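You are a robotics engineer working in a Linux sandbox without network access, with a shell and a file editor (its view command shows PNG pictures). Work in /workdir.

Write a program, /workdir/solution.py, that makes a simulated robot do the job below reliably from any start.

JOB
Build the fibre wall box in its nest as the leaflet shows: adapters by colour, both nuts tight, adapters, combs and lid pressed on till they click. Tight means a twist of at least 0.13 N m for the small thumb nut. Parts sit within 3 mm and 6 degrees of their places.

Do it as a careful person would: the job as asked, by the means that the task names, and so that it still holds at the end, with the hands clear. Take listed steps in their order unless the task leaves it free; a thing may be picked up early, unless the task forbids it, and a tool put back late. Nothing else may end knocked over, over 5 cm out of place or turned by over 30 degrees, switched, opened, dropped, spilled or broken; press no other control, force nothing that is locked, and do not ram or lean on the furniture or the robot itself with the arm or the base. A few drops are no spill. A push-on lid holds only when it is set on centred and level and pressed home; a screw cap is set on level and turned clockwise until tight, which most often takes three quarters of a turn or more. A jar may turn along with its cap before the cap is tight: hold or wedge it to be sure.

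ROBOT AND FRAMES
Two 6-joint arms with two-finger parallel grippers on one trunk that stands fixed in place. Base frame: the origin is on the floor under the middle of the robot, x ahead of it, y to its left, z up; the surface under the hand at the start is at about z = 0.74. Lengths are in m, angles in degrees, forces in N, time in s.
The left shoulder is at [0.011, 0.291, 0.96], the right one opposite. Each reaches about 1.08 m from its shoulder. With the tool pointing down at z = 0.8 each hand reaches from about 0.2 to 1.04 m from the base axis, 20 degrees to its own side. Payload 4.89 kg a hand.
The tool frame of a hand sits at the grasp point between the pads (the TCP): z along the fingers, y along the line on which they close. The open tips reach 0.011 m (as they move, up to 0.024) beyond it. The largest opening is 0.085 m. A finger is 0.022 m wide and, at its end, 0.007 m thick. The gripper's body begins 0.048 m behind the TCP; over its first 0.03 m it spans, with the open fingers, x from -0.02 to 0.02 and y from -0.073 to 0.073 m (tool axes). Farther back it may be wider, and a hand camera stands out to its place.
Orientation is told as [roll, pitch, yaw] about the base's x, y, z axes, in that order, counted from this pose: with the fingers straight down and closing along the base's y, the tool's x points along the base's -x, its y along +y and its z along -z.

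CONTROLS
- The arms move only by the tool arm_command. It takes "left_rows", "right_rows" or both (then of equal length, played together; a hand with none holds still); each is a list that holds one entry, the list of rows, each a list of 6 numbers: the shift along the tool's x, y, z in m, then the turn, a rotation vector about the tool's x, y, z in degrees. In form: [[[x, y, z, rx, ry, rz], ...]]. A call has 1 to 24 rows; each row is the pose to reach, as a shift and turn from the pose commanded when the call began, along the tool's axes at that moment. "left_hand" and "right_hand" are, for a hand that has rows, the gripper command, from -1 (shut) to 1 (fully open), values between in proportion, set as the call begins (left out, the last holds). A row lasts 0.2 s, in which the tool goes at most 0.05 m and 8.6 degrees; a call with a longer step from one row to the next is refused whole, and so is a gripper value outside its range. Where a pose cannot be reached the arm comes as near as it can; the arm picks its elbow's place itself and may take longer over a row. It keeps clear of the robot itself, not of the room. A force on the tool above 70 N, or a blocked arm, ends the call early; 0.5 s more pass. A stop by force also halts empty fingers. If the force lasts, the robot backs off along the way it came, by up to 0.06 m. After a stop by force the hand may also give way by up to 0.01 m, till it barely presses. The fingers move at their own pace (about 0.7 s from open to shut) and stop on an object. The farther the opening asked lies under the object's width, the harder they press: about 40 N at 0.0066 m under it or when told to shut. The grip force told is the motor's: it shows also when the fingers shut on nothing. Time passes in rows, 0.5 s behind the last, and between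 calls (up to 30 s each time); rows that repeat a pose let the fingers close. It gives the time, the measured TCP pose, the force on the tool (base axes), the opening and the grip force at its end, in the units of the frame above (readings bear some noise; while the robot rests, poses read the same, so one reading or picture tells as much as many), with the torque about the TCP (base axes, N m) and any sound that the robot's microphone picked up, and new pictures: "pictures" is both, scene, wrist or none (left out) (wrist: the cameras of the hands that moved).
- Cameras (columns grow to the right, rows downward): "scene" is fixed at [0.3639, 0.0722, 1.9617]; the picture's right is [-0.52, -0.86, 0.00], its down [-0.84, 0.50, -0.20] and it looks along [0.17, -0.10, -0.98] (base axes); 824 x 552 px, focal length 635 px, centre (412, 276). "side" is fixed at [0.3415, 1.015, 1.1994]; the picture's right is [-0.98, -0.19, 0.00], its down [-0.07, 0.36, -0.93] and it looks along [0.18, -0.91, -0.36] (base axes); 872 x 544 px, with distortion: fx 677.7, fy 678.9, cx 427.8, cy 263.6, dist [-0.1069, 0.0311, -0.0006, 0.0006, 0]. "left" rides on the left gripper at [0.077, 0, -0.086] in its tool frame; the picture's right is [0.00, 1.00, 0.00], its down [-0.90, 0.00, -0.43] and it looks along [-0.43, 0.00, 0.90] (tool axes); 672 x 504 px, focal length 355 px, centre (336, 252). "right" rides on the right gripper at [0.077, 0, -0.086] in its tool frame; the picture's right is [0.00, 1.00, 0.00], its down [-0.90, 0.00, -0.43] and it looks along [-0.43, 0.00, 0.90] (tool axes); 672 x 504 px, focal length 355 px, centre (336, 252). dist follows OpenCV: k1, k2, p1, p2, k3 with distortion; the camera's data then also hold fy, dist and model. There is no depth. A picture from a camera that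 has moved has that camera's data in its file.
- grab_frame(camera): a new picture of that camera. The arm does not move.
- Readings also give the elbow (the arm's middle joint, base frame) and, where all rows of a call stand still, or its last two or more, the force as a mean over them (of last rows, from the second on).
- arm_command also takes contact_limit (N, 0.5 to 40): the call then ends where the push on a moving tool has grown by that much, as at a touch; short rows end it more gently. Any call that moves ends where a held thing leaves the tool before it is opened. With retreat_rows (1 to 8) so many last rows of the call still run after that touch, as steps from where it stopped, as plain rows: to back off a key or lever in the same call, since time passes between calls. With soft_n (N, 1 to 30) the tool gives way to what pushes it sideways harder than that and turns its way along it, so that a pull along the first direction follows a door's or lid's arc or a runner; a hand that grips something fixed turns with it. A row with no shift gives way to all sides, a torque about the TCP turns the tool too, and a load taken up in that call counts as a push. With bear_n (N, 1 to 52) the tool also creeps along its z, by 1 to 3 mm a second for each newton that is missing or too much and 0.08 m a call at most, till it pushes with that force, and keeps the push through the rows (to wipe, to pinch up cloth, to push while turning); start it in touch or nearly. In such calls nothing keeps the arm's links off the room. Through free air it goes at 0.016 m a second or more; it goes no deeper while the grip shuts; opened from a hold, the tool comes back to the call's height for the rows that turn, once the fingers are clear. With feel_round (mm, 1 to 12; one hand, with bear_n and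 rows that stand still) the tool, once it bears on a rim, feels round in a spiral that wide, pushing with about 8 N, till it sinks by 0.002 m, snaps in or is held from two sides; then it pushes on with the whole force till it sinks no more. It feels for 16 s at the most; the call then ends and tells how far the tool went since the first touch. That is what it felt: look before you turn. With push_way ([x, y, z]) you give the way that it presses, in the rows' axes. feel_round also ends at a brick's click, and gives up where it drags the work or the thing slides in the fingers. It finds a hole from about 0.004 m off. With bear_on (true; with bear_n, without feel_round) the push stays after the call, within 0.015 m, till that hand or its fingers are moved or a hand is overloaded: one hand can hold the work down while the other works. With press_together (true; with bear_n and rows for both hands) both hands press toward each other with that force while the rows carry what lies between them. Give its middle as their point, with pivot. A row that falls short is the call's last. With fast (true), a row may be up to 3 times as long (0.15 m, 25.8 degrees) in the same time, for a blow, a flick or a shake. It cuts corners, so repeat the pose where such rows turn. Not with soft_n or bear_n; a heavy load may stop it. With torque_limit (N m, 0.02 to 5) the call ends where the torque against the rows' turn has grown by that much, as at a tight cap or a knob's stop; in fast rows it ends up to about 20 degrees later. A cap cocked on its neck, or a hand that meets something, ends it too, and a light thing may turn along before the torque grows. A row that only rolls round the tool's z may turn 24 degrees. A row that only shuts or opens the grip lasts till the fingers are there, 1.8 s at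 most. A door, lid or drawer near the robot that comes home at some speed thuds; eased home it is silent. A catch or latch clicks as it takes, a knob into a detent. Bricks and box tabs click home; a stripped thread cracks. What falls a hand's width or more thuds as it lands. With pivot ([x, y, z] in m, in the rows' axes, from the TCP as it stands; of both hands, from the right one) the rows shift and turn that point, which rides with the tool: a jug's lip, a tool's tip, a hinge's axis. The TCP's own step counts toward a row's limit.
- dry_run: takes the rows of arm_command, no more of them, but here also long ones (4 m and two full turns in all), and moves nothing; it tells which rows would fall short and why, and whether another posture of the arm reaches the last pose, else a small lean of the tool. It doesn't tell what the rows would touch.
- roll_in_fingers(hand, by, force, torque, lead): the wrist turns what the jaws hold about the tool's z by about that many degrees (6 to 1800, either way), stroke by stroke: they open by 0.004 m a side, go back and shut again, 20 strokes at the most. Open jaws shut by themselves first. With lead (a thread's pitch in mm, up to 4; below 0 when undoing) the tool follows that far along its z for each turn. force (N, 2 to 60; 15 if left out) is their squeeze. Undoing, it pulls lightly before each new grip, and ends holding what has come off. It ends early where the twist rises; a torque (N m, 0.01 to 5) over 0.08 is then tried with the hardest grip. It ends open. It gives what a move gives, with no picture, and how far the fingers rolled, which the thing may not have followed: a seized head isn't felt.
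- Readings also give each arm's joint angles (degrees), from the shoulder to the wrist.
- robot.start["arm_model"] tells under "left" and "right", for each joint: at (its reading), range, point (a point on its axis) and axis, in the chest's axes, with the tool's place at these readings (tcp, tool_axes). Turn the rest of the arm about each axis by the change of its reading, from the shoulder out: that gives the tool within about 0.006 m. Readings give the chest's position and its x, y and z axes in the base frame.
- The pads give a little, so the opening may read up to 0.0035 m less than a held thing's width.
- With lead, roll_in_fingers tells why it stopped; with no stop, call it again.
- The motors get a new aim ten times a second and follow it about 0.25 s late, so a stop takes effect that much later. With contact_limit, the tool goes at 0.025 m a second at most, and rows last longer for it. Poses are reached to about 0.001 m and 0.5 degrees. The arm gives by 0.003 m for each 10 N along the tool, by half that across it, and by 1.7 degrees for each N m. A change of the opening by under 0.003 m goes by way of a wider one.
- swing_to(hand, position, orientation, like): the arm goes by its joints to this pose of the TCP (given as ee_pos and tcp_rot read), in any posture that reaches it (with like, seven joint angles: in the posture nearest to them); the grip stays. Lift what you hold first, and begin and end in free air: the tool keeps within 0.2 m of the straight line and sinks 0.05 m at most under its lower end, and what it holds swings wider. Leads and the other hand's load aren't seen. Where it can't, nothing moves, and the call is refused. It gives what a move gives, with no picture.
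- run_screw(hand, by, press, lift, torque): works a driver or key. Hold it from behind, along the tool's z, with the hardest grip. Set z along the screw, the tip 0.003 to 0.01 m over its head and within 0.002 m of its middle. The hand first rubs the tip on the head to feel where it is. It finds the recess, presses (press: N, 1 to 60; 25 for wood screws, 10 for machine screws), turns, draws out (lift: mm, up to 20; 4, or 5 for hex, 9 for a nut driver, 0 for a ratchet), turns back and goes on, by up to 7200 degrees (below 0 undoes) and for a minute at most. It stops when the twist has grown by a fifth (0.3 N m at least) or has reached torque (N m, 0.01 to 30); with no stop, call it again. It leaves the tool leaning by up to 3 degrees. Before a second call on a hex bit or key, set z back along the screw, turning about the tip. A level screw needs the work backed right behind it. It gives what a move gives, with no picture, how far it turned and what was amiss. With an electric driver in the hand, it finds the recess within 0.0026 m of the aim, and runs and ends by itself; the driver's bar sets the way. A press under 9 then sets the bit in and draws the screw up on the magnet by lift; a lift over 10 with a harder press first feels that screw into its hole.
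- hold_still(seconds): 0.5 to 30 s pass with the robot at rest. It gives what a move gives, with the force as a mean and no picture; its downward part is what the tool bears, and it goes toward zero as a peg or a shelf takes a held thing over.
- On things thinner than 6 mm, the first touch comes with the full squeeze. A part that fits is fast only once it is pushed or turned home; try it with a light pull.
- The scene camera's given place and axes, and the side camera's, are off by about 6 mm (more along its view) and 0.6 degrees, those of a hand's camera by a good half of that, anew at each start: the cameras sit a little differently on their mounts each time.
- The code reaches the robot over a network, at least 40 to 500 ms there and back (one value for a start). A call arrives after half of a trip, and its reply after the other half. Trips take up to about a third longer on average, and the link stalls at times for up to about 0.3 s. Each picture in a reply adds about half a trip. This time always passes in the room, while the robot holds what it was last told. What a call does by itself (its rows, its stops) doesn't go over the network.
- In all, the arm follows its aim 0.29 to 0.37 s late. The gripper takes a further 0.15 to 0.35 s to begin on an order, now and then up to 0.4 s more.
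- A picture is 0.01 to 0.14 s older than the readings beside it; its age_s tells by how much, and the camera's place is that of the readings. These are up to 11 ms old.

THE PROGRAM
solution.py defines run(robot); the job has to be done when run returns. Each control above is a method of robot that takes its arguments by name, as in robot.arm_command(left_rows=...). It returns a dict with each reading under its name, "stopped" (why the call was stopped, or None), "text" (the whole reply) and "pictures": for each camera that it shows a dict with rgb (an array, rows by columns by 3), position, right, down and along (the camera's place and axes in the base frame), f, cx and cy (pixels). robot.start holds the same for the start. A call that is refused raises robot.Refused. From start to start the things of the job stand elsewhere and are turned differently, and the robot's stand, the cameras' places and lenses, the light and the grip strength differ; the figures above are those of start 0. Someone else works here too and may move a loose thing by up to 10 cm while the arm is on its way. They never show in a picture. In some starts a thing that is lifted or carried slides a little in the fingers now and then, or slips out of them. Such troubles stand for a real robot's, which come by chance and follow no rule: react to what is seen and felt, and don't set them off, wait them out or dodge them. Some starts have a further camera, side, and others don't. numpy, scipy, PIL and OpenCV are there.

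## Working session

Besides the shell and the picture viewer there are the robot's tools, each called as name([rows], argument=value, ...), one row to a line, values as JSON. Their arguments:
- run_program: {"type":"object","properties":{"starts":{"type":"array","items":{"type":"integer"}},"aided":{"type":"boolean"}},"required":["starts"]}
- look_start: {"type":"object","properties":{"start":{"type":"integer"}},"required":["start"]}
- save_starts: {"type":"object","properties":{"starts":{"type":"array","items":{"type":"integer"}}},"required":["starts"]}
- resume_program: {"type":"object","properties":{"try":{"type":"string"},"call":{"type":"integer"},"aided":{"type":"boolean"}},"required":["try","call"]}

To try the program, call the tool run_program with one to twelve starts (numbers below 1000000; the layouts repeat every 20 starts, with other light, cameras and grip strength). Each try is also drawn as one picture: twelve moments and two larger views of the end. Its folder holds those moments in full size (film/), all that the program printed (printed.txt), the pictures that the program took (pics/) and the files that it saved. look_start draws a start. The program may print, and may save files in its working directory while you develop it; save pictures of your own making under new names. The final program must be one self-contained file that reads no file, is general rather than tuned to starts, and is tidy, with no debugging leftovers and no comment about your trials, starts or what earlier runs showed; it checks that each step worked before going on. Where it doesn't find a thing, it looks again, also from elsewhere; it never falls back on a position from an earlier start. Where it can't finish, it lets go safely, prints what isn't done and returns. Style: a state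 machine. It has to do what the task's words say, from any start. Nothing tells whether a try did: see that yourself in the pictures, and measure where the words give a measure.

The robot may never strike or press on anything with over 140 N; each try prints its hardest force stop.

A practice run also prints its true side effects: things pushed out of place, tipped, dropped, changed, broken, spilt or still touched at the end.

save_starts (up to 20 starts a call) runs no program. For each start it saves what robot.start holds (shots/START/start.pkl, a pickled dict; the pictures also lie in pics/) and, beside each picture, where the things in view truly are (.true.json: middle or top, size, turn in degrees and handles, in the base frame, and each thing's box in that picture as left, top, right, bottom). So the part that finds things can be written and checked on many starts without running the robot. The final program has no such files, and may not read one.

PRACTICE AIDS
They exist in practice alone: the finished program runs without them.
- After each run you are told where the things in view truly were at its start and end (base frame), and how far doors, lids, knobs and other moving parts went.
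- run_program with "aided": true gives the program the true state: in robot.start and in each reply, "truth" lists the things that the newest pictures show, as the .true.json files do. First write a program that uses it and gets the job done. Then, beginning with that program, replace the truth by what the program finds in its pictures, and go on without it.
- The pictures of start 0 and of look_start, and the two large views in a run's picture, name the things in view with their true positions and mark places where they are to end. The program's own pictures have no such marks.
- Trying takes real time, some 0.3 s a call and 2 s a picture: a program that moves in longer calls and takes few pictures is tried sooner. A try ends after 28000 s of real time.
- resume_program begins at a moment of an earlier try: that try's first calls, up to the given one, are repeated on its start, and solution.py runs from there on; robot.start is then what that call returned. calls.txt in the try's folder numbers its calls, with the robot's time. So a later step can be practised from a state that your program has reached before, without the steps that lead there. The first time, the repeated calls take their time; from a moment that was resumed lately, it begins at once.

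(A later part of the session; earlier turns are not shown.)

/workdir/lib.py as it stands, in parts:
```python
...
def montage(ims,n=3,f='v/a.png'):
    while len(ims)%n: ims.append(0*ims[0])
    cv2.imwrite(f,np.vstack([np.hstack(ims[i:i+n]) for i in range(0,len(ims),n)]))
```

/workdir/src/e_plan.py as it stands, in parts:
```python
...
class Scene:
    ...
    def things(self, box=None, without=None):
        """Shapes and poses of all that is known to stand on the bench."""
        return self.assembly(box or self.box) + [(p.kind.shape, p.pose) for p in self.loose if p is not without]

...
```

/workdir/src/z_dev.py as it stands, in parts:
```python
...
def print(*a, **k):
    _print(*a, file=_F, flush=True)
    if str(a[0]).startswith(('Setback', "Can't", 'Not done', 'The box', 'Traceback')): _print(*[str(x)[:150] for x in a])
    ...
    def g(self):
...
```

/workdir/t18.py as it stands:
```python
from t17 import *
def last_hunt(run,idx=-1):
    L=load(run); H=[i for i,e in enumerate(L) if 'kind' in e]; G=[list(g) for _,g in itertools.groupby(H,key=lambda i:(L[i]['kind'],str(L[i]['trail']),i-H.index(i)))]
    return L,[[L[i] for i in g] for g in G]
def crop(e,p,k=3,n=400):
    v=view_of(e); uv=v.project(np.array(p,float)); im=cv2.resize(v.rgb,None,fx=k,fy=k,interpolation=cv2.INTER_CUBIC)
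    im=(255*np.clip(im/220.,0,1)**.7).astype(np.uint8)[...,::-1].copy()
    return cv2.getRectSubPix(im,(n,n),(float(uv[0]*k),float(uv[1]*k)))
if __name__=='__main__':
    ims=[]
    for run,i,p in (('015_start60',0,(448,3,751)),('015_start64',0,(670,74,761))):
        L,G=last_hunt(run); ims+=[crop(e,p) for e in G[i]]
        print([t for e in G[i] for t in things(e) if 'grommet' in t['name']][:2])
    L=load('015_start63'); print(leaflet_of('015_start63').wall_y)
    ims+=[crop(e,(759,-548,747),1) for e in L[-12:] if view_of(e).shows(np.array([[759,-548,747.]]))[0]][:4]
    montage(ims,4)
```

run_program(starts=[68,69,70,71,72,73,74,75,76,77], aided=true)

```text
start 68: the program ran to its end; ended at 1607 s after 524 calls; force stops 0; side effects: none; picture: runs/016_start68/film.png
truly, at the start (base frame, m): cable grommet middle [0.856, -0.139, 0.747], turned -135.0 degrees; cable grommet middle [0.511, -0.361, 0.747], turned -154.0 degrees; fibre spool middle [0.793, -0.455, 0.747], turned 111.0 degrees; fibre spool middle [0.485, -0.055, 0.747], turned 10.0 degrees; splitter module middle [0.735, -0.345, 0.746], turned -109.0 degrees; cable clamp bar middle [0.495, 0.361, 0.744], turned 33.0 degrees; white splice cassette middle [0.811, -0.291, 0.744], turned -88.0 degrees; cassette cover middle [0.842, 0.022, 0.744], turned -99.0 degrees; blue adapter middle [0.598, -0.156, 0.745], turned -87.0 degrees; blue adapter middle [0.557, -0.319, 0.745], turned -128.0 degrees; green adapter middle [0.557, -0.373, 0.745], turned -94.0 degrees; green adapter middle [0.704, -0.226, 0.745], turned -35.0 degrees; small thumb nut middle [0.515, 0.284, 0.746], turned 32.0 degrees; small thumb nut middle [0.657, 0.472, 0.746], turned -178.0 degrees;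 splice comb middle [0.548, -0.252, 0.745], turned 6.0 degrees; splice comb middle [0.616, -0.337, 0.745], turned -171.0 degrees
truly, at the end (base frame, m): cable grommet middle [0.613, 0.071, 0.757], turned 91.0 degrees; cable grommet middle [0.614, 0.037, 0.757], turned -90.0 degrees; fibre spool middle [0.793, -0.455, 0.747], turned 111.0 degrees; fibre spool middle [0.485, -0.055, 0.747], turned 10.0 degrees; splitter module middle [0.735, -0.345, 0.746], turned -109.0 degrees; cable clamp bar middle [0.647, 0.054, 0.76], turned -90.0 degrees; white splice cassette middle [0.811, -0.291, 0.744], turned -88.0 degrees; cassette cover middle [0.842, 0.022, 0.744], turned -99.0 degrees; blue adapter middle [0.647, -0.041, 0.761], turned -90.0 degrees; blue adapter middle [0.647, -0.017, 0.761], turned -90.0 degrees; green adapter middle [0.647, -0.065, 0.761], turned -90.0 degrees; green adapter middle [0.647, -0.089, 0.761], turned 91.0 degrees; small thumb nut middle [0.536, 0.094, 0.749], turned -14.0 degrees; small thumb nut middle [0.647, 0.025, 0.77], turned 152.0 degrees; splice comb middle [0.548, -0.252, 0.745], turned 6.0 degrees; splice comb middle [0.616, -0.337, 0.745], turned -171.0 degrees
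Setback in CARRY: forced tip
Setback in PRESS: blue adapter 2 does not click and may be upside down
Setback in GRASP: the fingers closed to 12 mm, not on the thumb nut
Setback in GRASP: the fingers closed to 12 mm, not on the thumb nut
Setback in INSERT: thumb nut 2 does not go into its seat
Setback in INSERT: the nut slides down its stud, so it seems to be upside down
Setback in APPROACH: what looked like the thumb nut does not fit its shape
Setback in APPROACH: what looked like the thumb nut does not fit its shape
Setback in APPROACH: what looked like the thumb nut does not fit its shape
Setback in APPROACH: what looked like the thumb nut does not fit its shape
Can't go on: too many attempts at one step
Not done: thumb nut 2, splitter, spool 1, spool 2, cassette, comb 1, comb 2, cassette cover, lid

start 69: the program ran to its end; ended at 950 s after 305 calls; force stops 0; side effects: none; picture: runs/016_start69/film.png
truly, at the start (base frame, m): cable grommet middle [0.602, -0.268, 0.747], turned -31.0 degrees; cable grommet middle [0.593, -0.045, 0.747], turned -137.0 degrees; fibre spool middle [0.931, -0.23, 0.747], turned 54.0 degrees; fibre spool middle [0.857, -0.262, 0.747], turned -168.0 degrees; splitter module middle [0.804, -0.52, 0.746], turned 41.0 degrees; cable clamp bar middle [0.616, -0.11, 0.744], turned 155.0 degrees; white splice cassette middle [0.833, -0.373, 0.744], turned 179.0 degrees; cassette cover middle [0.936, -0.091, 0.744], turned 85.0 degrees; blue adapter middle [0.81, -0.206, 0.745], turned -104.0 degrees; blue adapter middle [0.695, -0.266, 0.745], turned -76.0 degrees; green adapter middle [0.801, -0.437, 0.745], turned -112.0 degrees; green adapter middle [0.802, -0.148, 0.745], turned -149.0 degrees; small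 thumb nut middle [0.541, 0.149, 0.746], turned 85.0 degrees; small thumb nut middle [0.613, 0.402, 0.746], turned -63.0 degrees; splice comb middle [0.52, -0.271, 0.745], turned 66.0 degrees; splice comb middle [0.587, -0.313, 0.745], turned 129.0 degrees
truly, at the end (base frame, m): cable grommet middle [0.713, 0.07, 0.757], turned -90.0 degrees; cable grommet middle [0.713, 0.036, 0.757], turned 90.0 degrees; fibre spool middle [0.931, -0.23, 0.747], turned 54.0 degrees; fibre spool middle [0.857, -0.262, 0.747], turned -168.0 degrees; splitter module middle [0.804, -0.52, 0.746], turned 41.0 degrees; cable clamp bar middle [0.724, 0.051, 0.758], turned -90.0 degrees; white splice cassette middle [0.833, -0.373, 0.744], turned 179.0 degrees; cassette cover middle [0.936, -0.091, 0.744], turned 85.0 degrees; blue adapter middle [0.747, -0.017, 0.761], turned -90.0 degrees; blue adapter middle [0.747, -0.041, 0.761], turned -90.0 degrees; green adapter middle [0.747, -0.065, 0.761], turned -90.0 degrees; green adapter middle [0.747, -0.089, 0.761], turned -90.0 degrees; small thumb nut middle [0.541, 0.149, 0.746], turned 85.0 degrees; small thumb nut middle [0.613, 0.402, 0.746], turned -63.0 degrees; splice comb middle [0.52, -0.271, 0.745], turned 66.0 degrees; splice comb middle [0.587, -0.313, 0.745], turned 129.0 degrees
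Setback in CARRY: forced drop
Setback in CARRY: forced drop
Setback in CARRY: forced drop
Setback in APPROACH: no way to take hold of the clamp bar where it seems to lie
Can't go on: no clamp bar is to be found
Not done: clamp bar, thumb nut 1, thumb nut 2, splitter, spool 1, spool 2, cassette, comb 1, comb 2, cassette cover, lid

start 70: the program ran to its end; ended at 2513 s after 805 calls; force stops 0; side effects: none; picture: runs/016_start70/film.png
truly, at the start (base frame, m): cable grommet middle [0.902, -0.369, 0.747], turned -139.0 degrees; cable grommet middle [0.601, -0.077, 0.747], turned 82.0 degrees; fibre spool middle [0.737, -0.409, 0.747], turned 93.0 degrees; fibre spool middle [0.793, -0.156, 0.747], turned -38.0 degrees; splitter module middle [0.544, -0.323, 0.746], turned -16.0 degrees; cable clamp bar middle [0.571, 0.217, 0.744], turned 85.0 degrees; white splice cassette middle [0.906, -0.243, 0.744], turned -90.0 degrees; cassette cover middle [0.906, 0.064, 0.744], turned -91.0 degrees; blue adapter middle [0.724, -0.098, 0.745], turned 101.0 degrees; blue adapter middle [0.646, -0.258, 0.745], turned 110.0 degrees; green adapter middle [0.771, -0.327, 0.745], turned -117.0 degrees; green adapter middle [0.703, -0.163, 0.745], turned -35.0 degrees; small thumb nut middle [0.533, 0.299, 0.746], turned 96.0 degrees; small thumb nut middle [0.519, 0.357, 0.746], turned 112.0 degrees; splice comb middle [0.567, -0.154, 0.745], turned 86.0 degrees; splice comb middle [0.623, -0.194, 0.745], turned -7.0 degrees
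truly, at the end (base frame, m): cable grommet middle [0.664, 0.121, 0.757], turned -90.0 degrees; cable grommet middle [0.664, 0.087, 0.757], turned 90.0 degrees; fibre spool middle [0.784, -0.027, 0.757], turned -176.0 degrees; fibre spool middle [0.784, 0.117, 0.757], turned -38.0 degrees; splitter module middle [0.784, 0.044, 0.756], turned 90.0 degrees; cable clamp bar middle [0.698, 0.104, 0.76], turned 90.0 degrees; white splice cassette middle [0.783, 0.044, 0.769], turned -90.0 degrees; cassette cover middle [0.784, 0.044, 0.778], turned -90.0 degrees; blue adapter middle [0.697, 0.009, 0.761], turned 90.0 degrees; blue adapter middle [0.697, 0.033, 0.761], turned -90.0 degrees; green adapter middle [0.697, -0.015, 0.761], turned -90.0 degrees; green adapter middle [0.697, -0.039, 0.761], turned 90.0 degrees; small thumb nut middle [0.697, 0.133, 0.77], turned -105.0 degrees; small thumb nut middle [0.697, 0.075, 0.77], turned 94.0 degrees; splice comb middle [0.783, 0.072, 0.774], turned 90.0 degrees; splice comb middle [0.783, 0.016, 0.774], turned 90.0 degrees
Setback in CARRY: forced drop
Setback in CARRY: forced tip
Setback in PRESS: blue adapter 2 does not click and may be upside down
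Setback in INSERT: the nut slides down its stud, so it seems to be upside down
Setback in GRASP: the fingers closed to 12 mm, not on the thumb nut
Setback in INSERT: thumb nut 2 does not go into its seat
Setback in CARRY: the part has slid in the fingers
Setback in CARRY: forced drop
The box is built.

start 71: the program ran to its end; ended at 1923 s after 638 calls; force stops 0; side effects: none; picture: runs/016_start71/film.png
truly, at the start (base frame, m): cable grommet middle [0.826, -0.249, 0.747], turned 112.0 degrees; cable grommet middle [0.944, -0.303, 0.747], turned -139.0 degrees; fibre spool middle [0.65, -0.206, 0.747], turned -89.0 degrees; fibre spool middle [0.552, -0.436, 0.747], turned 40.0 degrees; splitter module middle [0.802, -0.341, 0.746], turned 109.0 degrees; cable clamp bar middle [0.492, 0.272, 0.744], turned 119.0 degrees; white splice cassette middle [0.932, -0.395, 0.744], turned 17.0 degrees; cassette cover middle [0.884, -0.188, 0.744], turned -91.0 degrees; blue adapter middle [0.758, -0.226, 0.745], turned -62.0 degrees; blue adapter middle [0.729, -0.331, 0.745], turned -128.0 degrees; green adapter middle [0.592, -0.353, 0.745], turned -117.0 degrees; green adapter middle [0.642, -0.295, 0.745], turned -81.0 degrees; small thumb nut middle [0.507, 0.155, 0.746], turned 166.0 degrees; small thumb nut middle [0.714, 0.397, 0.746], turned 139.0 degrees; splice comb middle [0.535, -0.291, 0.745], turned 23.0 degrees; splice comb middle [0.631, -0.429, 0.745], turned -168.0 degrees
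truly, at the end (base frame, m): cable grommet middle [0.664, 0.021, 0.757], turned -89.0 degrees; cable grommet middle [0.664, -0.013, 0.757], turned -90.0 degrees; fibre spool middle [0.783, 0.017, 0.757], turned 2.0 degrees; fibre spool middle [0.783, -0.127, 0.757], turned 131.0 degrees; splitter module middle [0.783, -0.055, 0.756], turned -90.0 degrees; cable clamp bar middle [0.696, 0.003, 0.76], turned 90.0 degrees; white splice cassette middle [0.784, -0.055, 0.769], turned 90.0 degrees; cassette cover middle [0.783, -0.054, 0.778], turned -90.0 degrees; blue adapter middle [0.697, -0.091, 0.761], turned -89.0 degrees; blue adapter middle [0.697, -0.067, 0.761], turned -90.0 degrees; green adapter middle [0.697, -0.139, 0.761], turned -90.0 degrees; green adapter middle [0.697, -0.115, 0.761], turned -90.0 degrees; small thumb nut middle [0.697, -0.025, 0.77], turned -121.0 degrees; small thumb nut middle [0.697, 0.033, 0.77], turned 122.0 degrees; splice comb middle [0.783, -0.027, 0.774], turned -90.0 degrees; splice comb middle [0.784, -0.083, 0.774], turned -90.0 degrees
Setback in CARRY: forced drop
Setback in CARRY: forced drop
Setback in PRESS: green adapter 1 does not click and may be upside down
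Setback in CARRY: forced drop
The box is built.

start 72: the program ran to its end; ended at 1501 s after 488 calls; force stops 0; side effects: none; picture: runs/016_start72/film.png
truly, at the start (base frame, m): cable grommet middle [0.512, 0.042, 0.747], turned -85.0 degrees; cable grommet middle [0.787, -0.226, 0.747], turned 126.0 degrees; fibre spool middle [0.715, -0.162, 0.747], turned 53.0 degrees; fibre spool middle [0.647, -0.426, 0.747], turned 130.0 degrees; splitter module middle [0.511, -0.153, 0.746], turned -24.0 degrees; cable clamp bar middle [0.389, 0.305, 0.744], turned -35.0 degrees; white splice cassette middle [0.871, -0.321, 0.744], turned 162.0 degrees; cassette cover middle [0.803, 0.051, 0.744], turned -99.0 degrees; blue adapter middle [0.623, -0.121, 0.745], turned -110.0 degrees; blue adapter middle [0.574, -0.293, 0.745], turned -176.0 degrees; green adapter middle [0.73, -0.264, 0.745], turned 1.0 degrees; green adapter middle [0.725, -0.097, 0.745], turned -3.0 degrees; small thumb nut middle [0.612, 0.396, 0.746], turned 162.0 degrees; small thumb nut middle [0.496, 0.386, 0.746], turned -163.0 degrees; splice comb middle [0.523, -0.227, 0.745], turned 165.0 degrees; splice comb middle [0.448, -0.373, 0.745], turned 2.0 degrees
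truly, at the end (base frame, m): cable grommet middle [0.564, 0.086, 0.757], turned -90.0 degrees; cable grommet middle [0.564, 0.12, 0.757], turned -90.0 degrees; fibre spool middle [0.715, -0.162, 0.747], turned 53.0 degrees; fibre spool middle [0.647, -0.426, 0.747], turned 130.0 degrees; splitter module middle [0.511, -0.153, 0.746], turned -24.0 degrees; cable clamp bar middle [0.597, 0.104, 0.76], turned 91.0 degrees; white splice cassette middle [0.871, -0.321, 0.744], turned 162.0 degrees; cassette cover middle [0.803, 0.051, 0.744], turned -99.0 degrees; blue adapter middle [0.597, 0.009, 0.761], turned -90.0 degrees; blue adapter middle [0.597, 0.033, 0.761], turned -89.0 degrees; green adapter middle [0.597, -0.015, 0.761], turned 90.0 degrees; green adapter middle [0.597, -0.039, 0.761], turned 90.0 degrees; small thumb nut middle [0.507, 0.124, 0.749], turned -179.0 degrees; small thumb nut middle [0.597, 0.075, 0.77], turned 165.0 degrees; splice comb middle [0.523, -0.227, 0.745], turned 165.0 degrees; splice comb middle [0.448, -0.373, 0.745], turned 2.0 degrees
Setback in GRASP: the fingers closed to 0 mm, not on the blue adapter
Setback in CARRY: forced tip
Setback in APPROACH: what looked like the thumb nut does not fit its shape
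Setback in APPROACH: what looked like the thumb nut does not fit its shape
Setback in APPROACH: what looked like the thumb nut does not fit its shape
Setback in CARRY: forced drop
Setback in INSERT: the nut slides down its stud, so it seems to be upside down
Setback in APPROACH: what looked like the thumb nut does not fit its shape
Setback in APPROACH: what looked like the thumb nut does not fit its shape
Can't go on: too many attempts at one step
Not done: thumb nut 2, splitter, spool 1, spool 2, cassette, comb 1, comb 2, cassette cover, lid

start 73: the program ran to its end; ended at 1199 s after 419 calls; force stops 0; side effects: none; picture: runs/016_start73/film.png
truly, at the start (base frame, m): cable grommet middle [0.651, -0.29, 0.747], turned 168.0 degrees; cable grommet middle [0.616, -0.321, 0.747], turned 179.0 degrees; fibre spool middle [0.995, -0.275, 0.747], turned -118.0 degrees; fibre spool middle [0.661, -0.141, 0.747], turned 8.0 degrees; splitter module middle [0.767, -0.41, 0.746], turned -156.0 degrees; cable clamp bar middle [0.536, 0.107, 0.744], turned 119.0 degrees; white splice cassette middle [0.869, -0.345, 0.744], turned 92.0 degrees; cassette cover middle [0.899, 0.039, 0.744], turned 95.0 degrees; blue adapter middle [0.819, -0.171, 0.745], turned 150.0 degrees; blue adapter middle [0.769, -0.236, 0.745], turned -106.0 degrees; green adapter middle [0.782, -0.324, 0.745], turned -29.0 degrees; green adapter middle [0.696, -0.198, 0.745], turned -102.0 degrees; small thumb nut middle [0.658, 0.211, 0.746], turned 44.0 degrees; small thumb nut middle [0.647, 0.29, 0.746], turned 172.0 degrees; splice comb middle [0.605, -0.251, 0.745], turned 173.0 degrees; splice comb middle [0.545, -0.251, 0.745], turned 154.0 degrees
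truly, at the end (base frame, m): cable grommet middle [0.664, 0.087, 0.757], turned -90.0 degrees; cable grommet middle [0.664, 0.122, 0.757], turned -89.0 degrees; fibre spool middle [0.995, -0.275, 0.747], turned -118.0 degrees; fibre spool middle [0.661, -0.141, 0.747], turned 8.0 degrees; splitter module middle [0.767, -0.41, 0.746], turned -156.0 degrees; cable clamp bar middle [0.697, 0.104, 0.76], turned 90.0 degrees; white splice cassette middle [0.869, -0.345, 0.744], turned 92.0 degrees; cassette cover middle [0.899, 0.039, 0.744], turned 95.0 degrees; blue adapter middle [0.697, 0.009, 0.761], turned -90.0 degrees; blue adapter middle [0.697, 0.033, 0.761], turned -90.0 degrees; green adapter middle [0.697, -0.039, 0.761], turned 90.0 degrees; green adapter middle [0.697, -0.015, 0.761], turned -90.0 degrees; small thumb nut middle [0.601, 0.126, 0.749], turned 0.0 degrees; small thumb nut middle [0.697, 0.075, 0.77], turned 156.0 degrees; splice comb middle [0.605, -0.251, 0.745], turned 173.0 degrees; splice comb middle [0.545, -0.251, 0.745], turned 154.0 degrees
Setback in INSERT: the part is no longer in the fingers
Setback in INSERT: the nut slides down its stud, so it seems to be upside down
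Setback in APPROACH: what looked like the thumb nut does not fit its shape
Setback in APPROACH: what looked like the thumb nut does not fit its shape
Setback in GRASP: the fingers closed to 12 mm, not on the thumb nut
Setback in APPROACH: what looked like the thumb nut does not fit its shape
Can't go on: too many attempts at one step
Not done: thumb nut 2, splitter, spool 1, spool 2, cassette, comb 1, comb 2, cassette cover, lid

start 74: the program ran to its end; ended at 602 s after 195 calls; force stops 0; side effects: none; picture: runs/016_start74/film.png
truly, at the start (base frame, m): cable grommet middle [0.67, -0.263, 0.747], turned -104.0 degrees; cable grommet middle [0.804, -0.4, 0.747], turned -77.0 degrees; fibre spool middle [0.559, -0.116, 0.747], turned 75.0 degrees; fibre spool middle [0.831, -0.333, 0.747], turned -9.0 degrees; splitter module middle [0.54, -0.268, 0.746], turned -6.0 degrees; cable clamp bar middle [0.612, 0.072, 0.744], turned 64.0 degrees; white splice cassette middle [0.975, -0.282, 0.744], turned -35.0 degrees; cassette cover middle [0.912, -0.004, 0.744], turned 81.0 degrees; blue adapter middle [0.694, -0.142, 0.745], turned 155.0 degrees; blue adapter middle [0.76, -0.259, 0.745], turned -128.0 degrees; green adapter middle [0.839, -0.277, 0.745], turned -97.0 degrees; green adapter middle [0.843, -0.179, 0.745], turned -81.0 degrees; small thumb nut middle [0.543, 0.17, 0.746], turned 2.0 degrees; small thumb nut middle [0.542, 0.3, 0.746], turned -55.0 degrees; splice comb middle [0.552, -0.216, 0.745], turned -93.0 degrees; splice comb middle [0.691, -0.435, 0.745], turned -157.0 degrees
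truly, at the end (base frame, m): cable grommet middle [0.663, 0.086, 0.757], turned -90.0 degrees; cable grommet middle [0.663, 0.12, 0.757], turned -90.0 degrees; fibre spool middle [0.559, -0.116, 0.747], turned 75.0 degrees; fibre spool middle [0.831, -0.333, 0.747], turned -9.0 degrees; splitter module middle [0.54, -0.268, 0.746], turned -6.0 degrees; cable clamp bar middle [0.612, 0.072, 0.744], turned 64.0 degrees; white splice cassette middle [0.975, -0.282, 0.744], turned -35.0 degrees; cassette cover middle [0.912, -0.004, 0.744], turned 81.0 degrees; blue adapter middle [0.678, -0.027, 0.755], turned -160.0 degrees; blue adapter middle [0.697, 0.033, 0.761], turned -90.0 degrees; green adapter middle [0.839, -0.277, 0.745], turned -97.0 degrees; green adapter middle [0.843, -0.179, 0.745], turned -81.0 degrees; small thumb nut middle [0.543, 0.17, 0.746], turned 2.0 degrees; small thumb nut middle [0.542, 0.3, 0.746], turned -55.0 degrees; splice comb middle [0.552, -0.216, 0.745], turned -93.0 degrees; splice comb middle [0.691, -0.435, 0.745], turned -157.0 degrees
Setback in CARRY: forced drop
Setback in APPROACH: no way to take hold of the blue adapter where it seems to lie
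Setback in APPROACH: no way to take hold of the blue adapter where it seems to lie
Setback in APPROACH: no way to take hold of the blue adapter where it seems to lie
Setback in APPROACH: no way to take hold of the blue adapter where it seems to lie
Can't go on: no blue adapter is to be found
Not done: blue adapter 2, green adapter 1, green adapter 2, clamp bar, thumb nut 1, thumb nut 2, splitter, spool 1, spool 2, cassette, comb 1, comb 2,

start 75: the program ran to its end; ended at 1968 s after 677 calls; force stops 0; side effects: none; picture: runs/016_start75/film.png
truly, at the start (base frame, m): cable grommet middle [0.565, -0.085, 0.747], turned -103.0 degrees; cable grommet middle [0.564, -0.023, 0.747], turned -73.0 degrees; fibre spool middle [0.471, -0.021, 0.747], turned 153.0 degrees; fibre spool middle [0.728, -0.166, 0.747], turned -81.0 degrees; splitter module middle [0.485, -0.284, 0.746], turned 21.0 degrees; cable clamp bar middle [0.685, 0.209, 0.744], turned 134.0 degrees; white splice cassette middle [0.841, -0.348, 0.744], turned 121.0 degrees; cassette cover middle [0.853, 0.119, 0.744], turned -77.0 degrees; blue adapter middle [0.728, -0.11, 0.745], turned -66.0 degrees; blue adapter middle [0.715, -0.25, 0.745], turned -114.0 degrees; green adapter middle [0.648, -0.361, 0.745], turned -147.0 degrees; green adapter middle [0.652, -0.186, 0.745], turned 50.0 degrees; small thumb nut middle [0.518, 0.274, 0.746], turned -113.0 degrees; small thumb nut middle [0.551, 0.335, 0.746], turned 104.0 degrees; splice comb middle [0.586, -0.168, 0.745], turned 113.0 degrees; splice comb middle [0.598, -0.276, 0.745], turned 125.0 degrees
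truly, at the end (base frame, m): cable grommet middle [0.613, 0.087, 0.757], turned -90.0 degrees; cable grommet middle [0.613, 0.121, 0.757], turned -89.0 degrees; fibre spool middle [0.733, 0.117, 0.757], turned 153.0 degrees; fibre spool middle [0.733, -0.027, 0.757], turned -81.0 degrees; splitter module middle [0.733, 0.045, 0.756], turned 90.0 degrees; cable clamp bar middle [0.647, 0.104, 0.76], turned 90.0 degrees; white splice cassette middle [0.732, 0.045, 0.769], turned 90.0 degrees; cassette cover middle [0.732, 0.045, 0.778], turned 90.0 degrees; blue adapter middle [0.647, 0.009, 0.761], turned -90.0 degrees; blue adapter middle [0.647, 0.033, 0.761], turned -89.0 degrees; green adapter middle [0.647, -0.015, 0.761], turned -90.0 degrees; green adapter middle [0.647, -0.039, 0.761], turned -90.0 degrees; small thumb nut middle [0.647, 0.075, 0.77], turned -129.0 degrees; small thumb nut middle [0.647, 0.133, 0.77], turned -2.0 degrees; splice comb middle [0.732, 0.073, 0.774], turned 90.0 degrees; splice comb middle [0.732, 0.017, 0.774], turned 90.0 degrees
Setback in CARRY: forced drop
Setback in CARRY: stopped in row 19 (left hand): the held thing left the tool; the commanded pose is now the measured one
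Setback in CARRY: stopped in row 13 (left hand): the held thing left the tool; the commanded pose is now the measured one
Setback in PRESS: green adapter 2 does not click and may be upside down
Setback in CARRY: stopped in row 11 (left hand): the held thing left the tool; the commanded pose is now the measured one
Setback in CARRY: stopped in row 15 (right hand): the held thing left the tool; the commanded pose is now the measured one
Setback in CARRY: forced drop
Setback in CARRY: forced drop
The box is built.

start 76: the program ran to its end; ended at 1424 s after 443 calls; force stops 0; side effects: none; picture: runs/016_start76/film.png
truly, at the start (base frame, m): cable grommet middle [0.782, -0.176, 0.747], turned -21.0 degrees; cable grommet middle [0.55, 0.069, 0.747], turned 71.0 degrees; fibre spool middle [0.619, 0.123, 0.747], turned 81.0 degrees; fibre spool middle [0.923, -0.351, 0.747], turned -109.0 degrees; splitter module middle [0.834, -0.271, 0.746], turned -51.0 degrees; cable clamp bar middle [0.567, 0.414, 0.744], turned 14.0 degrees; white splice cassette middle [0.897, -0.115, 0.744], turned -92.0 degrees; cassette cover middle [0.919, 0.094, 0.744], turned -86.0 degrees; blue adapter middle [0.621, -0.049, 0.745], turned -54.0 degrees; blue adapter middle [0.635, -0.124, 0.745], turned -119.0 degrees; green adapter middle [0.75, -0.314, 0.745], turned -41.0 degrees; green adapter middle [0.698, -0.218, 0.745], turned -68.0 degrees; small thumb nut middle [0.588, 0.323, 0.746], turned -167.0 degrees; small thumb nut middle [0.624, 0.37, 0.746], turned -88.0 degrees; splice comb middle [0.572, -0.158, 0.745], turned 89.0 degrees; splice comb middle [0.49, -0.214, 0.745], turned -173.0 degrees
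truly, at the end (base frame, m): cable grommet middle [0.663, 0.121, 0.757], turned 90.0 degrees; cable grommet middle [0.663, 0.088, 0.757], turned 90.0 degrees; fibre spool middle [0.619, 0.123, 0.747], turned 81.0 degrees; fibre spool middle [0.923, -0.351, 0.747], turned -109.0 degrees; splitter module middle [0.834, -0.271, 0.746], turned -51.0 degrees; cable clamp bar middle [0.697, 0.105, 0.76], turned -90.0 degrees; white splice cassette middle [0.897, -0.115, 0.744], turned -92.0 degrees; cassette cover middle [0.919, 0.094, 0.744], turned -86.0 degrees; blue adapter middle [0.697, 0.009, 0.761], turned 90.0 degrees; blue adapter middle [0.697, 0.033, 0.761], turned -90.0 degrees; green adapter middle [0.697, -0.039, 0.761], turned 90.0 degrees; green adapter middle [0.697, -0.015, 0.761], turned -90.0 degrees; small thumb nut middle [0.697, 0.075, 0.77], turned 178.0 degrees; small thumb nut middle [0.678, 0.12, 0.759], turned 136.0 degrees; splice comb middle [0.572, -0.158, 0.745], turned 89.0 degrees; splice comb middle [0.49, -0.214, 0.745], turned -173.0 degrees
Setback in CARRY: forced drop
Setback in CARRY: forced drop
Setback in APPROACH: what looked like the thumb nut does not fit its shape
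Setback in APPROACH: what looked like the thumb nut does not fit its shape
Can't go on: thumb nut 2 does not come down tight
Not done: thumb nut 2, splitter, spool 1, spool 2, cassette, comb 1, comb 2, cassette cover, lid

start 77: the program ran to its end; ended at 1707 s after 630 calls; force stops 0; side effects: none; picture: runs/016_start77/film.png
truly, at the start (base frame, m): cable grommet middle [0.61, -0.103, 0.747], turned -9.0 degrees; cable grommet middle [0.669, -0.102, 0.747], turned 34.0 degrees; fibre spool middle [0.555, 0.091, 0.747], turned 175.0 degrees; fibre spool middle [0.892, -0.216, 0.747], turned 87.0 degrees; splitter module middle [0.624, -0.308, 0.746], turned 17.0 degrees; cable clamp bar middle [0.675, 0.472, 0.744], turned 0.0 degrees; white splice cassette middle [0.865, -0.404, 0.744], turned -91.0 degrees; cassette cover middle [0.898, -0.024, 0.744], turned -87.0 degrees; blue adapter middle [0.759, -0.153, 0.745], turned -102.0 degrees; blue adapter middle [0.802, -0.198, 0.745], turned -114.0 degrees; green adapter middle [0.812, -0.263, 0.745], turned 21.0 degrees; green adapter middle [0.77, -0.11, 0.745], turned -77.0 degrees; small thumb nut middle [0.722, 0.208, 0.746], turned 12.0 degrees; small thumb nut middle [0.633, 0.272, 0.746], turned -58.0 degrees; splice comb middle [0.534, -0.149, 0.745], turned -134.0 degrees; splice comb middle [0.664, -0.413, 0.745], turned 2.0 degrees
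truly, at the end (base frame, m): cable grommet middle [0.663, 0.088, 0.757], turned -90.0 degrees; cable grommet middle [0.663, 0.122, 0.757], turned 90.0 degrees; fibre spool middle [0.782, 0.118, 0.757], turned 175.0 degrees; fibre spool middle [0.782, -0.026, 0.757], turned 87.0 degrees; splitter module middle [0.783, 0.046, 0.756], turned 90.0 degrees; cable clamp bar middle [0.697, 0.105, 0.76], turned -90.0 degrees; white splice cassette middle [0.782, 0.045, 0.769], turned 90.0 degrees; cassette cover middle [0.783, 0.046, 0.778], turned 90.0 degrees; blue adapter middle [0.697, 0.01, 0.761], turned -90.0 degrees; blue adapter middle [0.696, 0.034, 0.761], turned -90.0 degrees; green adapter middle [0.697, -0.014, 0.761], turned 90.0 degrees; green adapter middle [0.697, -0.038, 0.761], turned -90.0 degrees; small thumb nut middle [0.696, 0.076, 0.77], turned 86.0 degrees; small thumb nut middle [0.696, 0.134, 0.77], turned -75.0 degrees; splice comb middle [0.782, 0.073, 0.774], turned 90.0 degrees; splice comb middle [0.782, 0.017, 0.774], turned -91.0 degrees
Setback in APPROACH: the grommet is not where it was
Setback in CARRY: forced drop
Setback in CARRY: forced drop
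Setback in GRASP: the fingers closed to 12 mm, not on the thumb nut
Setback in INSERT: thumb nut 2 does not go into its seat
Setback in APPROACH: the cassette is not where it was
Setback in APPROACH: the cassette is not where it was
Setback in CARRY: forced drop
The box is built.
```

```bash
cd /workdir && cat > ev.sh <<'E'
#!/bin/bash
# ev.sh run pattern : state-level log from the first match on
grep -v "^   #" runs/$1/dev.txt | awk -v a="$2" '$0~a{p=1} p' | cut -c1-${W:-170} | head -${N:-150}
E
chmod +x ev.sh; grep -h FATE runs/016*/dev.txt; N=130 ./ev.sh 016_start68 "^APPROACH thumb nut 2"
```

```text
FATE {'thumb nut 1': 'flip', 'blue adapter 2': 'odd', 'grommet 2': 'odd', 'splitter': 'drop', 'blue adapter 1': 'drop', 'cassette': 'drop'}
FATE {'thumb nut 1': 'flip', 'green adapter 2': 'odd', 'spool 2': 'odd', 'clamp bar': 'drop', 'grommet 1': 'drop', 'grommet 2': 'drop'}
FATE {'thumb nut 1': 'flip', 'grommet 2': 'odd', 'comb 2': 'odd', 'cassette cover': 'drop', 'blue adapter 2': 'drop', 'blue adapter 1': 'drop'}
FATE {'green adapter 1': 'flip', 'comb 1': 'odd', 'blue adapter 2': 'odd', 'grommet 1': 'drop', 'grommet 2': 'drop', 'spool 1': 'drop'}
FATE {'thumb nut 1': 'flip', 'blue adapter 1': 'odd', 'lid': 'odd', 'thumb nut 2': 'drop', 'spool 2': 'drop', 'clamp bar': 'drop'}
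FATE {'thumb nut 1': 'flip', 'clamp bar': 'odd', 'cassette': 'odd', 'splitter': 'drop', 'spool 2': 'drop', 'cassette cover': 'drop'}
FATE {'thumb nut 1': 'flip', 'grommet 2': 'odd', 'comb 2': 'odd', 'blue adapter 2': 'drop', 'clamp bar': 'drop', 'green adapter 1': 'drop'}
FATE {'green adapter 1': 'flip', 'green adapter 2': 'odd', 'thumb nut 1': 'odd', 'cassette cover': 'drop', 'lid': 'drop', 'grommet 1': 'drop'}
FATE {'thumb nut 2': 'flip', 'green adapter 2': 'odd', 'cassette': 'odd', 'spool 1': 'drop', 'grommet 1': 'drop', 'grommet 2': 'drop'}
FATE {'thumb nut 2': 'flip', 'cassette': 'odd', 'cassette cover': 'odd', 'clamp bar': 'drop', 'blue adapter 1': 'drop', 'comb 2': 'drop'}
APPROACH thumb nut 2
  plan left [534.8 296.2 740.2] -0.0 0.0 True  grip [ 0.   0.  27.7] 0 0 lay 0 w 17.5 17.5 31.5 tool tilt 0
GRASP thumb nut 2
Setback in GRASP: the fingers closed to 12 mm, not on the thumb nut
RECOVER thumb nut 2
APPROACH thumb nut 2
SEARCH thumb nut 2
     hunt fit [533.9 295.8 746.2] up 1.00 yaw 164 s0.56 m0.85
     hunt fit [534.  295.3 745.7] up 1.00 yaw -72 s0.60 m0.85
HUNT thumb nut None [534.8 296.2 740.2 534.8 296.2 740.2]
APPROACH thumb nut 2
  plan left [534.1 297.7 740.2] -0.0 0.5 True  grip [ 0.   0.  27.7] 90 0 lay 0 w 17.5 17.5 31.5 tool tilt 0
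GRASP thumb nut 2
  held [-0.3  0.  27.9] 0.0 -0.0
CARRY thumb nut 2
     slid False
INSERT thumb nut 2
Setback in INSERT: thumb nut 2 does not go into its seat
RECOVER thumb nut 2
SET_ASIDE thumb nut 2
APPROACH thumb nut 2
SEARCH thumb nut 2
     hunt fit [554.4  73.7 748.9] up 0.00 yaw -0 s0.72 m0.78
     hunt fit [554.2  74.3 746.1] up 0.98 yaw 83 s0.53 m0.72
HUNT thumb nut (np.True_, 90) [556.9  74.9 740.3 556.9  74.9 740.3]
APPROACH thumb nut 2
  plan left [561.   73.9 748.9] -0.1 32.1 False astray grip [19.2  0.  11.5] 0 60 lay 60 w 17.5 17.5 31.5 tool tilt 30
GRASP thumb nut 2
  held [-0.4  0.  22.4] 60.0 -0.0
SET_ASIDE thumb nut 2
APPROACH thumb nut 2
SEARCH thumb nut 2
     hunt fit [555.8  74.  746.2] up 1.00 yaw 122 s0.79 m0.99
     hunt fit [555.9  74.1 745.1] up 1.00 yaw -0 s0.83 m1.00
HUNT thumb nut (np.False_, 0) [556.4  74.8 750.  556.4  74.8 750. ]
APPROACH thumb nut 2
  plan left [555.5  74.3 740.2] -0.0 0.1 True  grip [ 0.   0.  27.7] 0 0 lay 0 w 17.5 17.5 31.5 tool tilt 0
GRASP thumb nut 2
  held [-0.2 -0.  27.6] 0.0 0.0
CARRY thumb nut 2
     slid False
INSERT thumb nut 2
Setback in INSERT: the nut slides down its stud, so it seems to be upside down
RECOVER thumb nut 2
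SET_ASIDE thumb nut 2
APPROACH thumb nut 2
SEARCH thumb nut 2
     hunt fit [557.1  73.5 746.2] up -1.00 yaw -149 s0.80 m0.99
     hunt fit [557.1  73.6 745.4] up -1.00 yaw 137 s0.83 m0.99
HUNT thumb nut (np.True_, 180) [556.6  73.9 752.  556.6  73.9 752. ]
APPROACH thumb nut 2
  plan left [556.8  73.6 752.2] -149.1 30.4 False astray grip [ -5.5   0.  -15.9] -180 30 lay 60 w 17.5 17.5 31.5 tool tilt 30
GRASP thumb nut 2
  held [ 3.2  0.  16.5] 30.0 180.0
SET_ASIDE thumb nut 2
APPROACH thumb nut 2
SEARCH thumb nut 2
     hunt fit [535.1  93.4 746.2] up 1.00 yaw 136 s0.59 m0.83
     hunt fit [535.   92.4 747.4] up -0.97 yaw 62 s0.64 m0.83
HUNT thumb nut None [537.3 100.  756.4 537.3 100.  756.4]
APPROACH thumb nut 2
Setback in APPROACH: what looked like the thumb nut does not fit its shape
RECOVER thumb nut 2
APPROACH thumb nut 2
SEARCH thumb nut 2
APPROACH thumb nut 2
Setback in APPROACH: what looked like the thumb nut does not fit its shape
RECOVER thumb nut 2
APPROACH thumb nut 2
SEARCH thumb nut 2
     hunt fit [535.   93.4 746.2] up 1.00 yaw 54 s0.53 m0.83
     hunt fit [535.1  92.6 747.6] up 0.99 yaw -90 s0.59 m0.79
HUNT thumb nut None [535.   93.  740.2 535.   93.  740.2]
APPROACH thumb nut 2
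Setback in APPROACH: what looked like the thumb nut does not fit its shape
RECOVER thumb nut 2
APPROACH thumb nut 2
SEARCH thumb nut 2
APPROACH thumb nut 2
Setback in APPROACH: what looked like the thumb nut does not fit its shape
RECOVER thumb nut 2
APPROACH thumb nut 2
SEARCH thumb nut 2
     hunt fit [535.3  93.7 746.2] up 1.00 yaw -29 s0.50 m0.81
     hunt fit [534.6  94.8 744.5] up 0.98 yaw 133 s0.55 m0.80
HUNT thumb nut None [536.   93.  740.2 536.   93.  740.2]
Can't go on: too many attempts at one step
LEAVE thumb nut 2
Not done: thumb nut 2, splitter, spool 1, spool 2, cassette, comb 1, comb 2, cassette cover, lid
cpu 433.406381293
```

```bash
cd /workdir && cat > t23.py <<'E'
from t18 import *
if __name__=='__main__':
    ims=[]
    for run in ('016_start68','016_start72','016_start73'):
        L,G=last_hunt(run); g=G[-1]
        t=[t for e in g for t in things(e) if 'nut' in t['name'] and t['centre'][2]<.76][0]; print(t)
        ims+=[crop(e,np.array(t['centre'])*1000,5,300) for e in g[:4]]
        e=[e for e in L if e['tag'].startswith('approach')][-1]; ims.append(crop(e,np.array(t['centre'])*1000,4,300))
    montage(ims,5)
E
python3 t23.py; N=100 ./ev.sh 016_start76 "^APPROACH thumb nut 2"; N=60 ./ev.sh 016_start69 "^APPROACH clamp bar";  N=40 ./ev.sh 016_start74 "^APPROACH blue adapter 2"
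```

```text
{'name': 'small thumb nut', 'centre': [0.536, 0.094, 0.749], 'size': [0.018, 0.018, 0.012], 'yaw': -14.0, 'tilt': 90, 'foot_top_z': [0.736, 0.761]}
{'name': 'small thumb nut', 'centre': [0.507, 0.124, 0.749], 'size': [0.018, 0.018, 0.012], 'yaw': -179.0, 'tilt': 90, 'foot_top_z': [0.738, 0.76]}
{'name': 'small thumb nut', 'centre': [0.601, 0.126, 0.749], 'size': [0.018, 0.018, 0.012], 'yaw': 0.0, 'tilt': 90, 'foot_top_z': [0.74, 0.758]}
APPROACH thumb nut 2
FORCED flip thumb nut 2
  plan left [624.  370.3 751.9] -180.0 30.1 False astray grip [ -5.5   0.  -15.9] -180 30 lay 60 w 17.5 17.5 31.5 tool tilt 30
GRASP thumb nut 2
  held [ 3.2  0.  16.5] 30.0 180.0
SET_ASIDE thumb nut 2
APPROACH thumb nut 2
SEARCH thumb nut 2
     hunt fit [649.6 366.  745.9] up 1.00 yaw -153 s0.59 m0.80
     hunt fit [649.8 365.4 747.1] up 0.99 yaw -56 s0.64 m0.83
HUNT thumb nut None [647.6 360.4 756.4 647.6 360.4 756.4]
APPROACH thumb nut 2
Setback in APPROACH: what looked like the thumb nut does not fit its shape
RECOVER thumb nut 2
APPROACH thumb nut 2
SEARCH thumb nut 2
APPROACH thumb nut 2
Setback in APPROACH: what looked like the thumb nut does not fit its shape
RECOVER thumb nut 2
APPROACH thumb nut 2
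SEARCH thumb nut 2
     hunt fit [649.7 366.3 745.9] up 1.00 yaw -97 s0.58 m0.78
     hunt fit [649.9 365.8 747.6] up 0.99 yaw -36 s0.64 m0.82
HUNT thumb nut None [651.  365.  739.9 651.  365.  739.9]
APPROACH thumb nut 2
  plan left [649.9 367.7 739.9] -0.0 0.5 True  grip [ 0.   0.  27.7] 90 0 lay 0 w 17.5 17.5 31.5 tool tilt 0
GRASP thumb nut 2
  held [ 0.1  0.  27.2] 0.0 -0.0
CARRY thumb nut 2
     slid False
INSERT thumb nut 2
SCREW thumb nut 2
Can't go on: thumb nut 2 does not come down tight
LEAVE thumb nut 2
Not done: thumb nut 2, splitter, spool 1, spool 2, cassette, comb 1, comb 2, cassette cover, lid
cpu 260.830338721
APPROACH clamp bar
  plan right [536.9 -61.3 740. ] 161.7 0.3 True  grip [ 0.   0.  25.7] 180 0 lay 0 w 15.6 15.6 29.6 tool tilt 0
GRASP clamp bar
  held [-0.1 -0.  25.9] 0.0 180.0
FORCED drop clamp bar
Setback in CARRY: forced drop
RECOVER clamp bar
APPROACH clamp bar
SEARCH clamp bar
     hunt fit [724.1  51.  757.7] up 0.00 yaw 90 s0.97 m0.33
     hunt fit [724.6  51.  757.7] up 0.06 yaw 91 s0.95 m0.35
HUNT clamp bar None [537.1 -60.4 765.9 746.3  55.6 783.8]
APPROACH clamp bar
SEARCH clamp bar
APPROACH clamp bar
SEARCH clamp bar
     hunt fit [724.   51.1 757.7] up -0.00 yaw 90 s0.93 m0.26
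     hunt fit [723.8  51.1 758.2] up 0.04 yaw -93 s0.85 m0.28
HUNT clamp bar None [ 796.6 -154.4  739.9  796.2  145.6  739.9]
APPROACH clamp bar
SEARCH clamp bar
APPROACH clamp bar
SEARCH clamp bar
     hunt fit [724.   51.3 757.7] up 0.00 yaw 90 s0.87 m0.30
     hunt fit [722.8  50.9 758.7] up 0.12 yaw 91 s0.91 m0.32
HUNT clamp bar None [537.1 -60.4 765.9 746.3  55.6 783.8]
APPROACH clamp bar
SEARCH clamp bar
APPROACH clamp bar
SEARCH clamp bar
     hunt fit [724.   51.1 757.7] up 0.00 yaw 90 s0.93 m0.41
     hunt fit [724.2  51.  758.3] up 0.01 yaw 97 s0.94 m0.42
HUNT clamp bar (np.True_, 90) [ 796.6 -154.4  739.9  796.2  145.6  739.9]
APPROACH clamp bar
Setback in APPROACH: no way to take hold of the clamp bar where it seems to lie
RECOVER clamp bar
APPROACH clamp bar
Can't go on: no clamp bar is to be found
LEAVE clamp bar
Not done: clamp bar, thumb nut 1, thumb nut 2, splitter, spool 1, spool 2, cassette, comb 1, comb 2, cassette cover, lid
cpu 290.064553668
APPROACH blue adapter 2
  plan right [ 693.9 -141.3  740.1] 155.1 0.2 True  grip [ 0.   0.  25.2] 180 0 lay 0 w 27.4 27.4 41.4 tool tilt 0
GRASP blue adapter 2
  held [-0.3 -0.  25.5] 0.0 180.0
FORCED drop blue adapter 2
Setback in CARRY: forced drop
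RECOVER blue adapter 2
APPROACH blue adapter 2
SEARCH blue adapter 2
     hunt fit [678.1 -26.3 754.2] up 1.00 yaw -160 s0.93 m0.74
     hunt fit [678.1 -26.4 755.1] up 1.00 yaw 20 s0.88 m0.78
HUNT blue adapter (np.True_, 0) [ 693.9 -141.9  765.6  697.     9.9  775.8]
APPROACH blue adapter 2
Setback in APPROACH: no way to take hold of the blue adapter where it seems to lie
RECOVER blue adapter 2
APPROACH blue adapter 2
SEARCH blue adapter 2
APPROACH blue adapter 2
SEARCH blue adapter 2
     hunt fit [678.3 -26.3 754.2] up 1.00 yaw 20 s0.91 m0.73
     hunt fit [678.3 -26.3 754.9] up 1.00 yaw 20 s0.88 m0.74
HUNT blue adapter (np.True_, 0) [678.1 -26.3 749.6 678.1 -26.3 749.6]
APPROACH blue adapter 2
Setback in APPROACH: no way to take hold of the blue adapter where it seems to lie
RECOVER blue adapter 2
APPROACH blue adapter 2
SEARCH blue adapter 2
APPROACH blue adapter 2
SEARCH blue adapter 2
     hunt fit [678.2 -26.4 754.2] up 1.00 yaw -160 s0.93 m0.71
     hunt fit [678.2 -26.3 754.8] up 1.00 yaw 20 s0.89 m0.75
HUNT blue adapter (np.True_, 0) [678.3 -26.3 749.6 678.3 -26.3 749.6]
APPROACH blue adapter 2
Setback in APPROACH: no way to take hold of the blue adapter where it seems to lie
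RECOVER blue adapter 2
APPROACH blue adapter 2
SEARCH blue adapter 2
APPROACH blue adapter 2
SEARCH blue adapter 2
     hunt fit [678.1 -26.2 754.2] up 1.00 yaw -160 s0.93 m0.69
```

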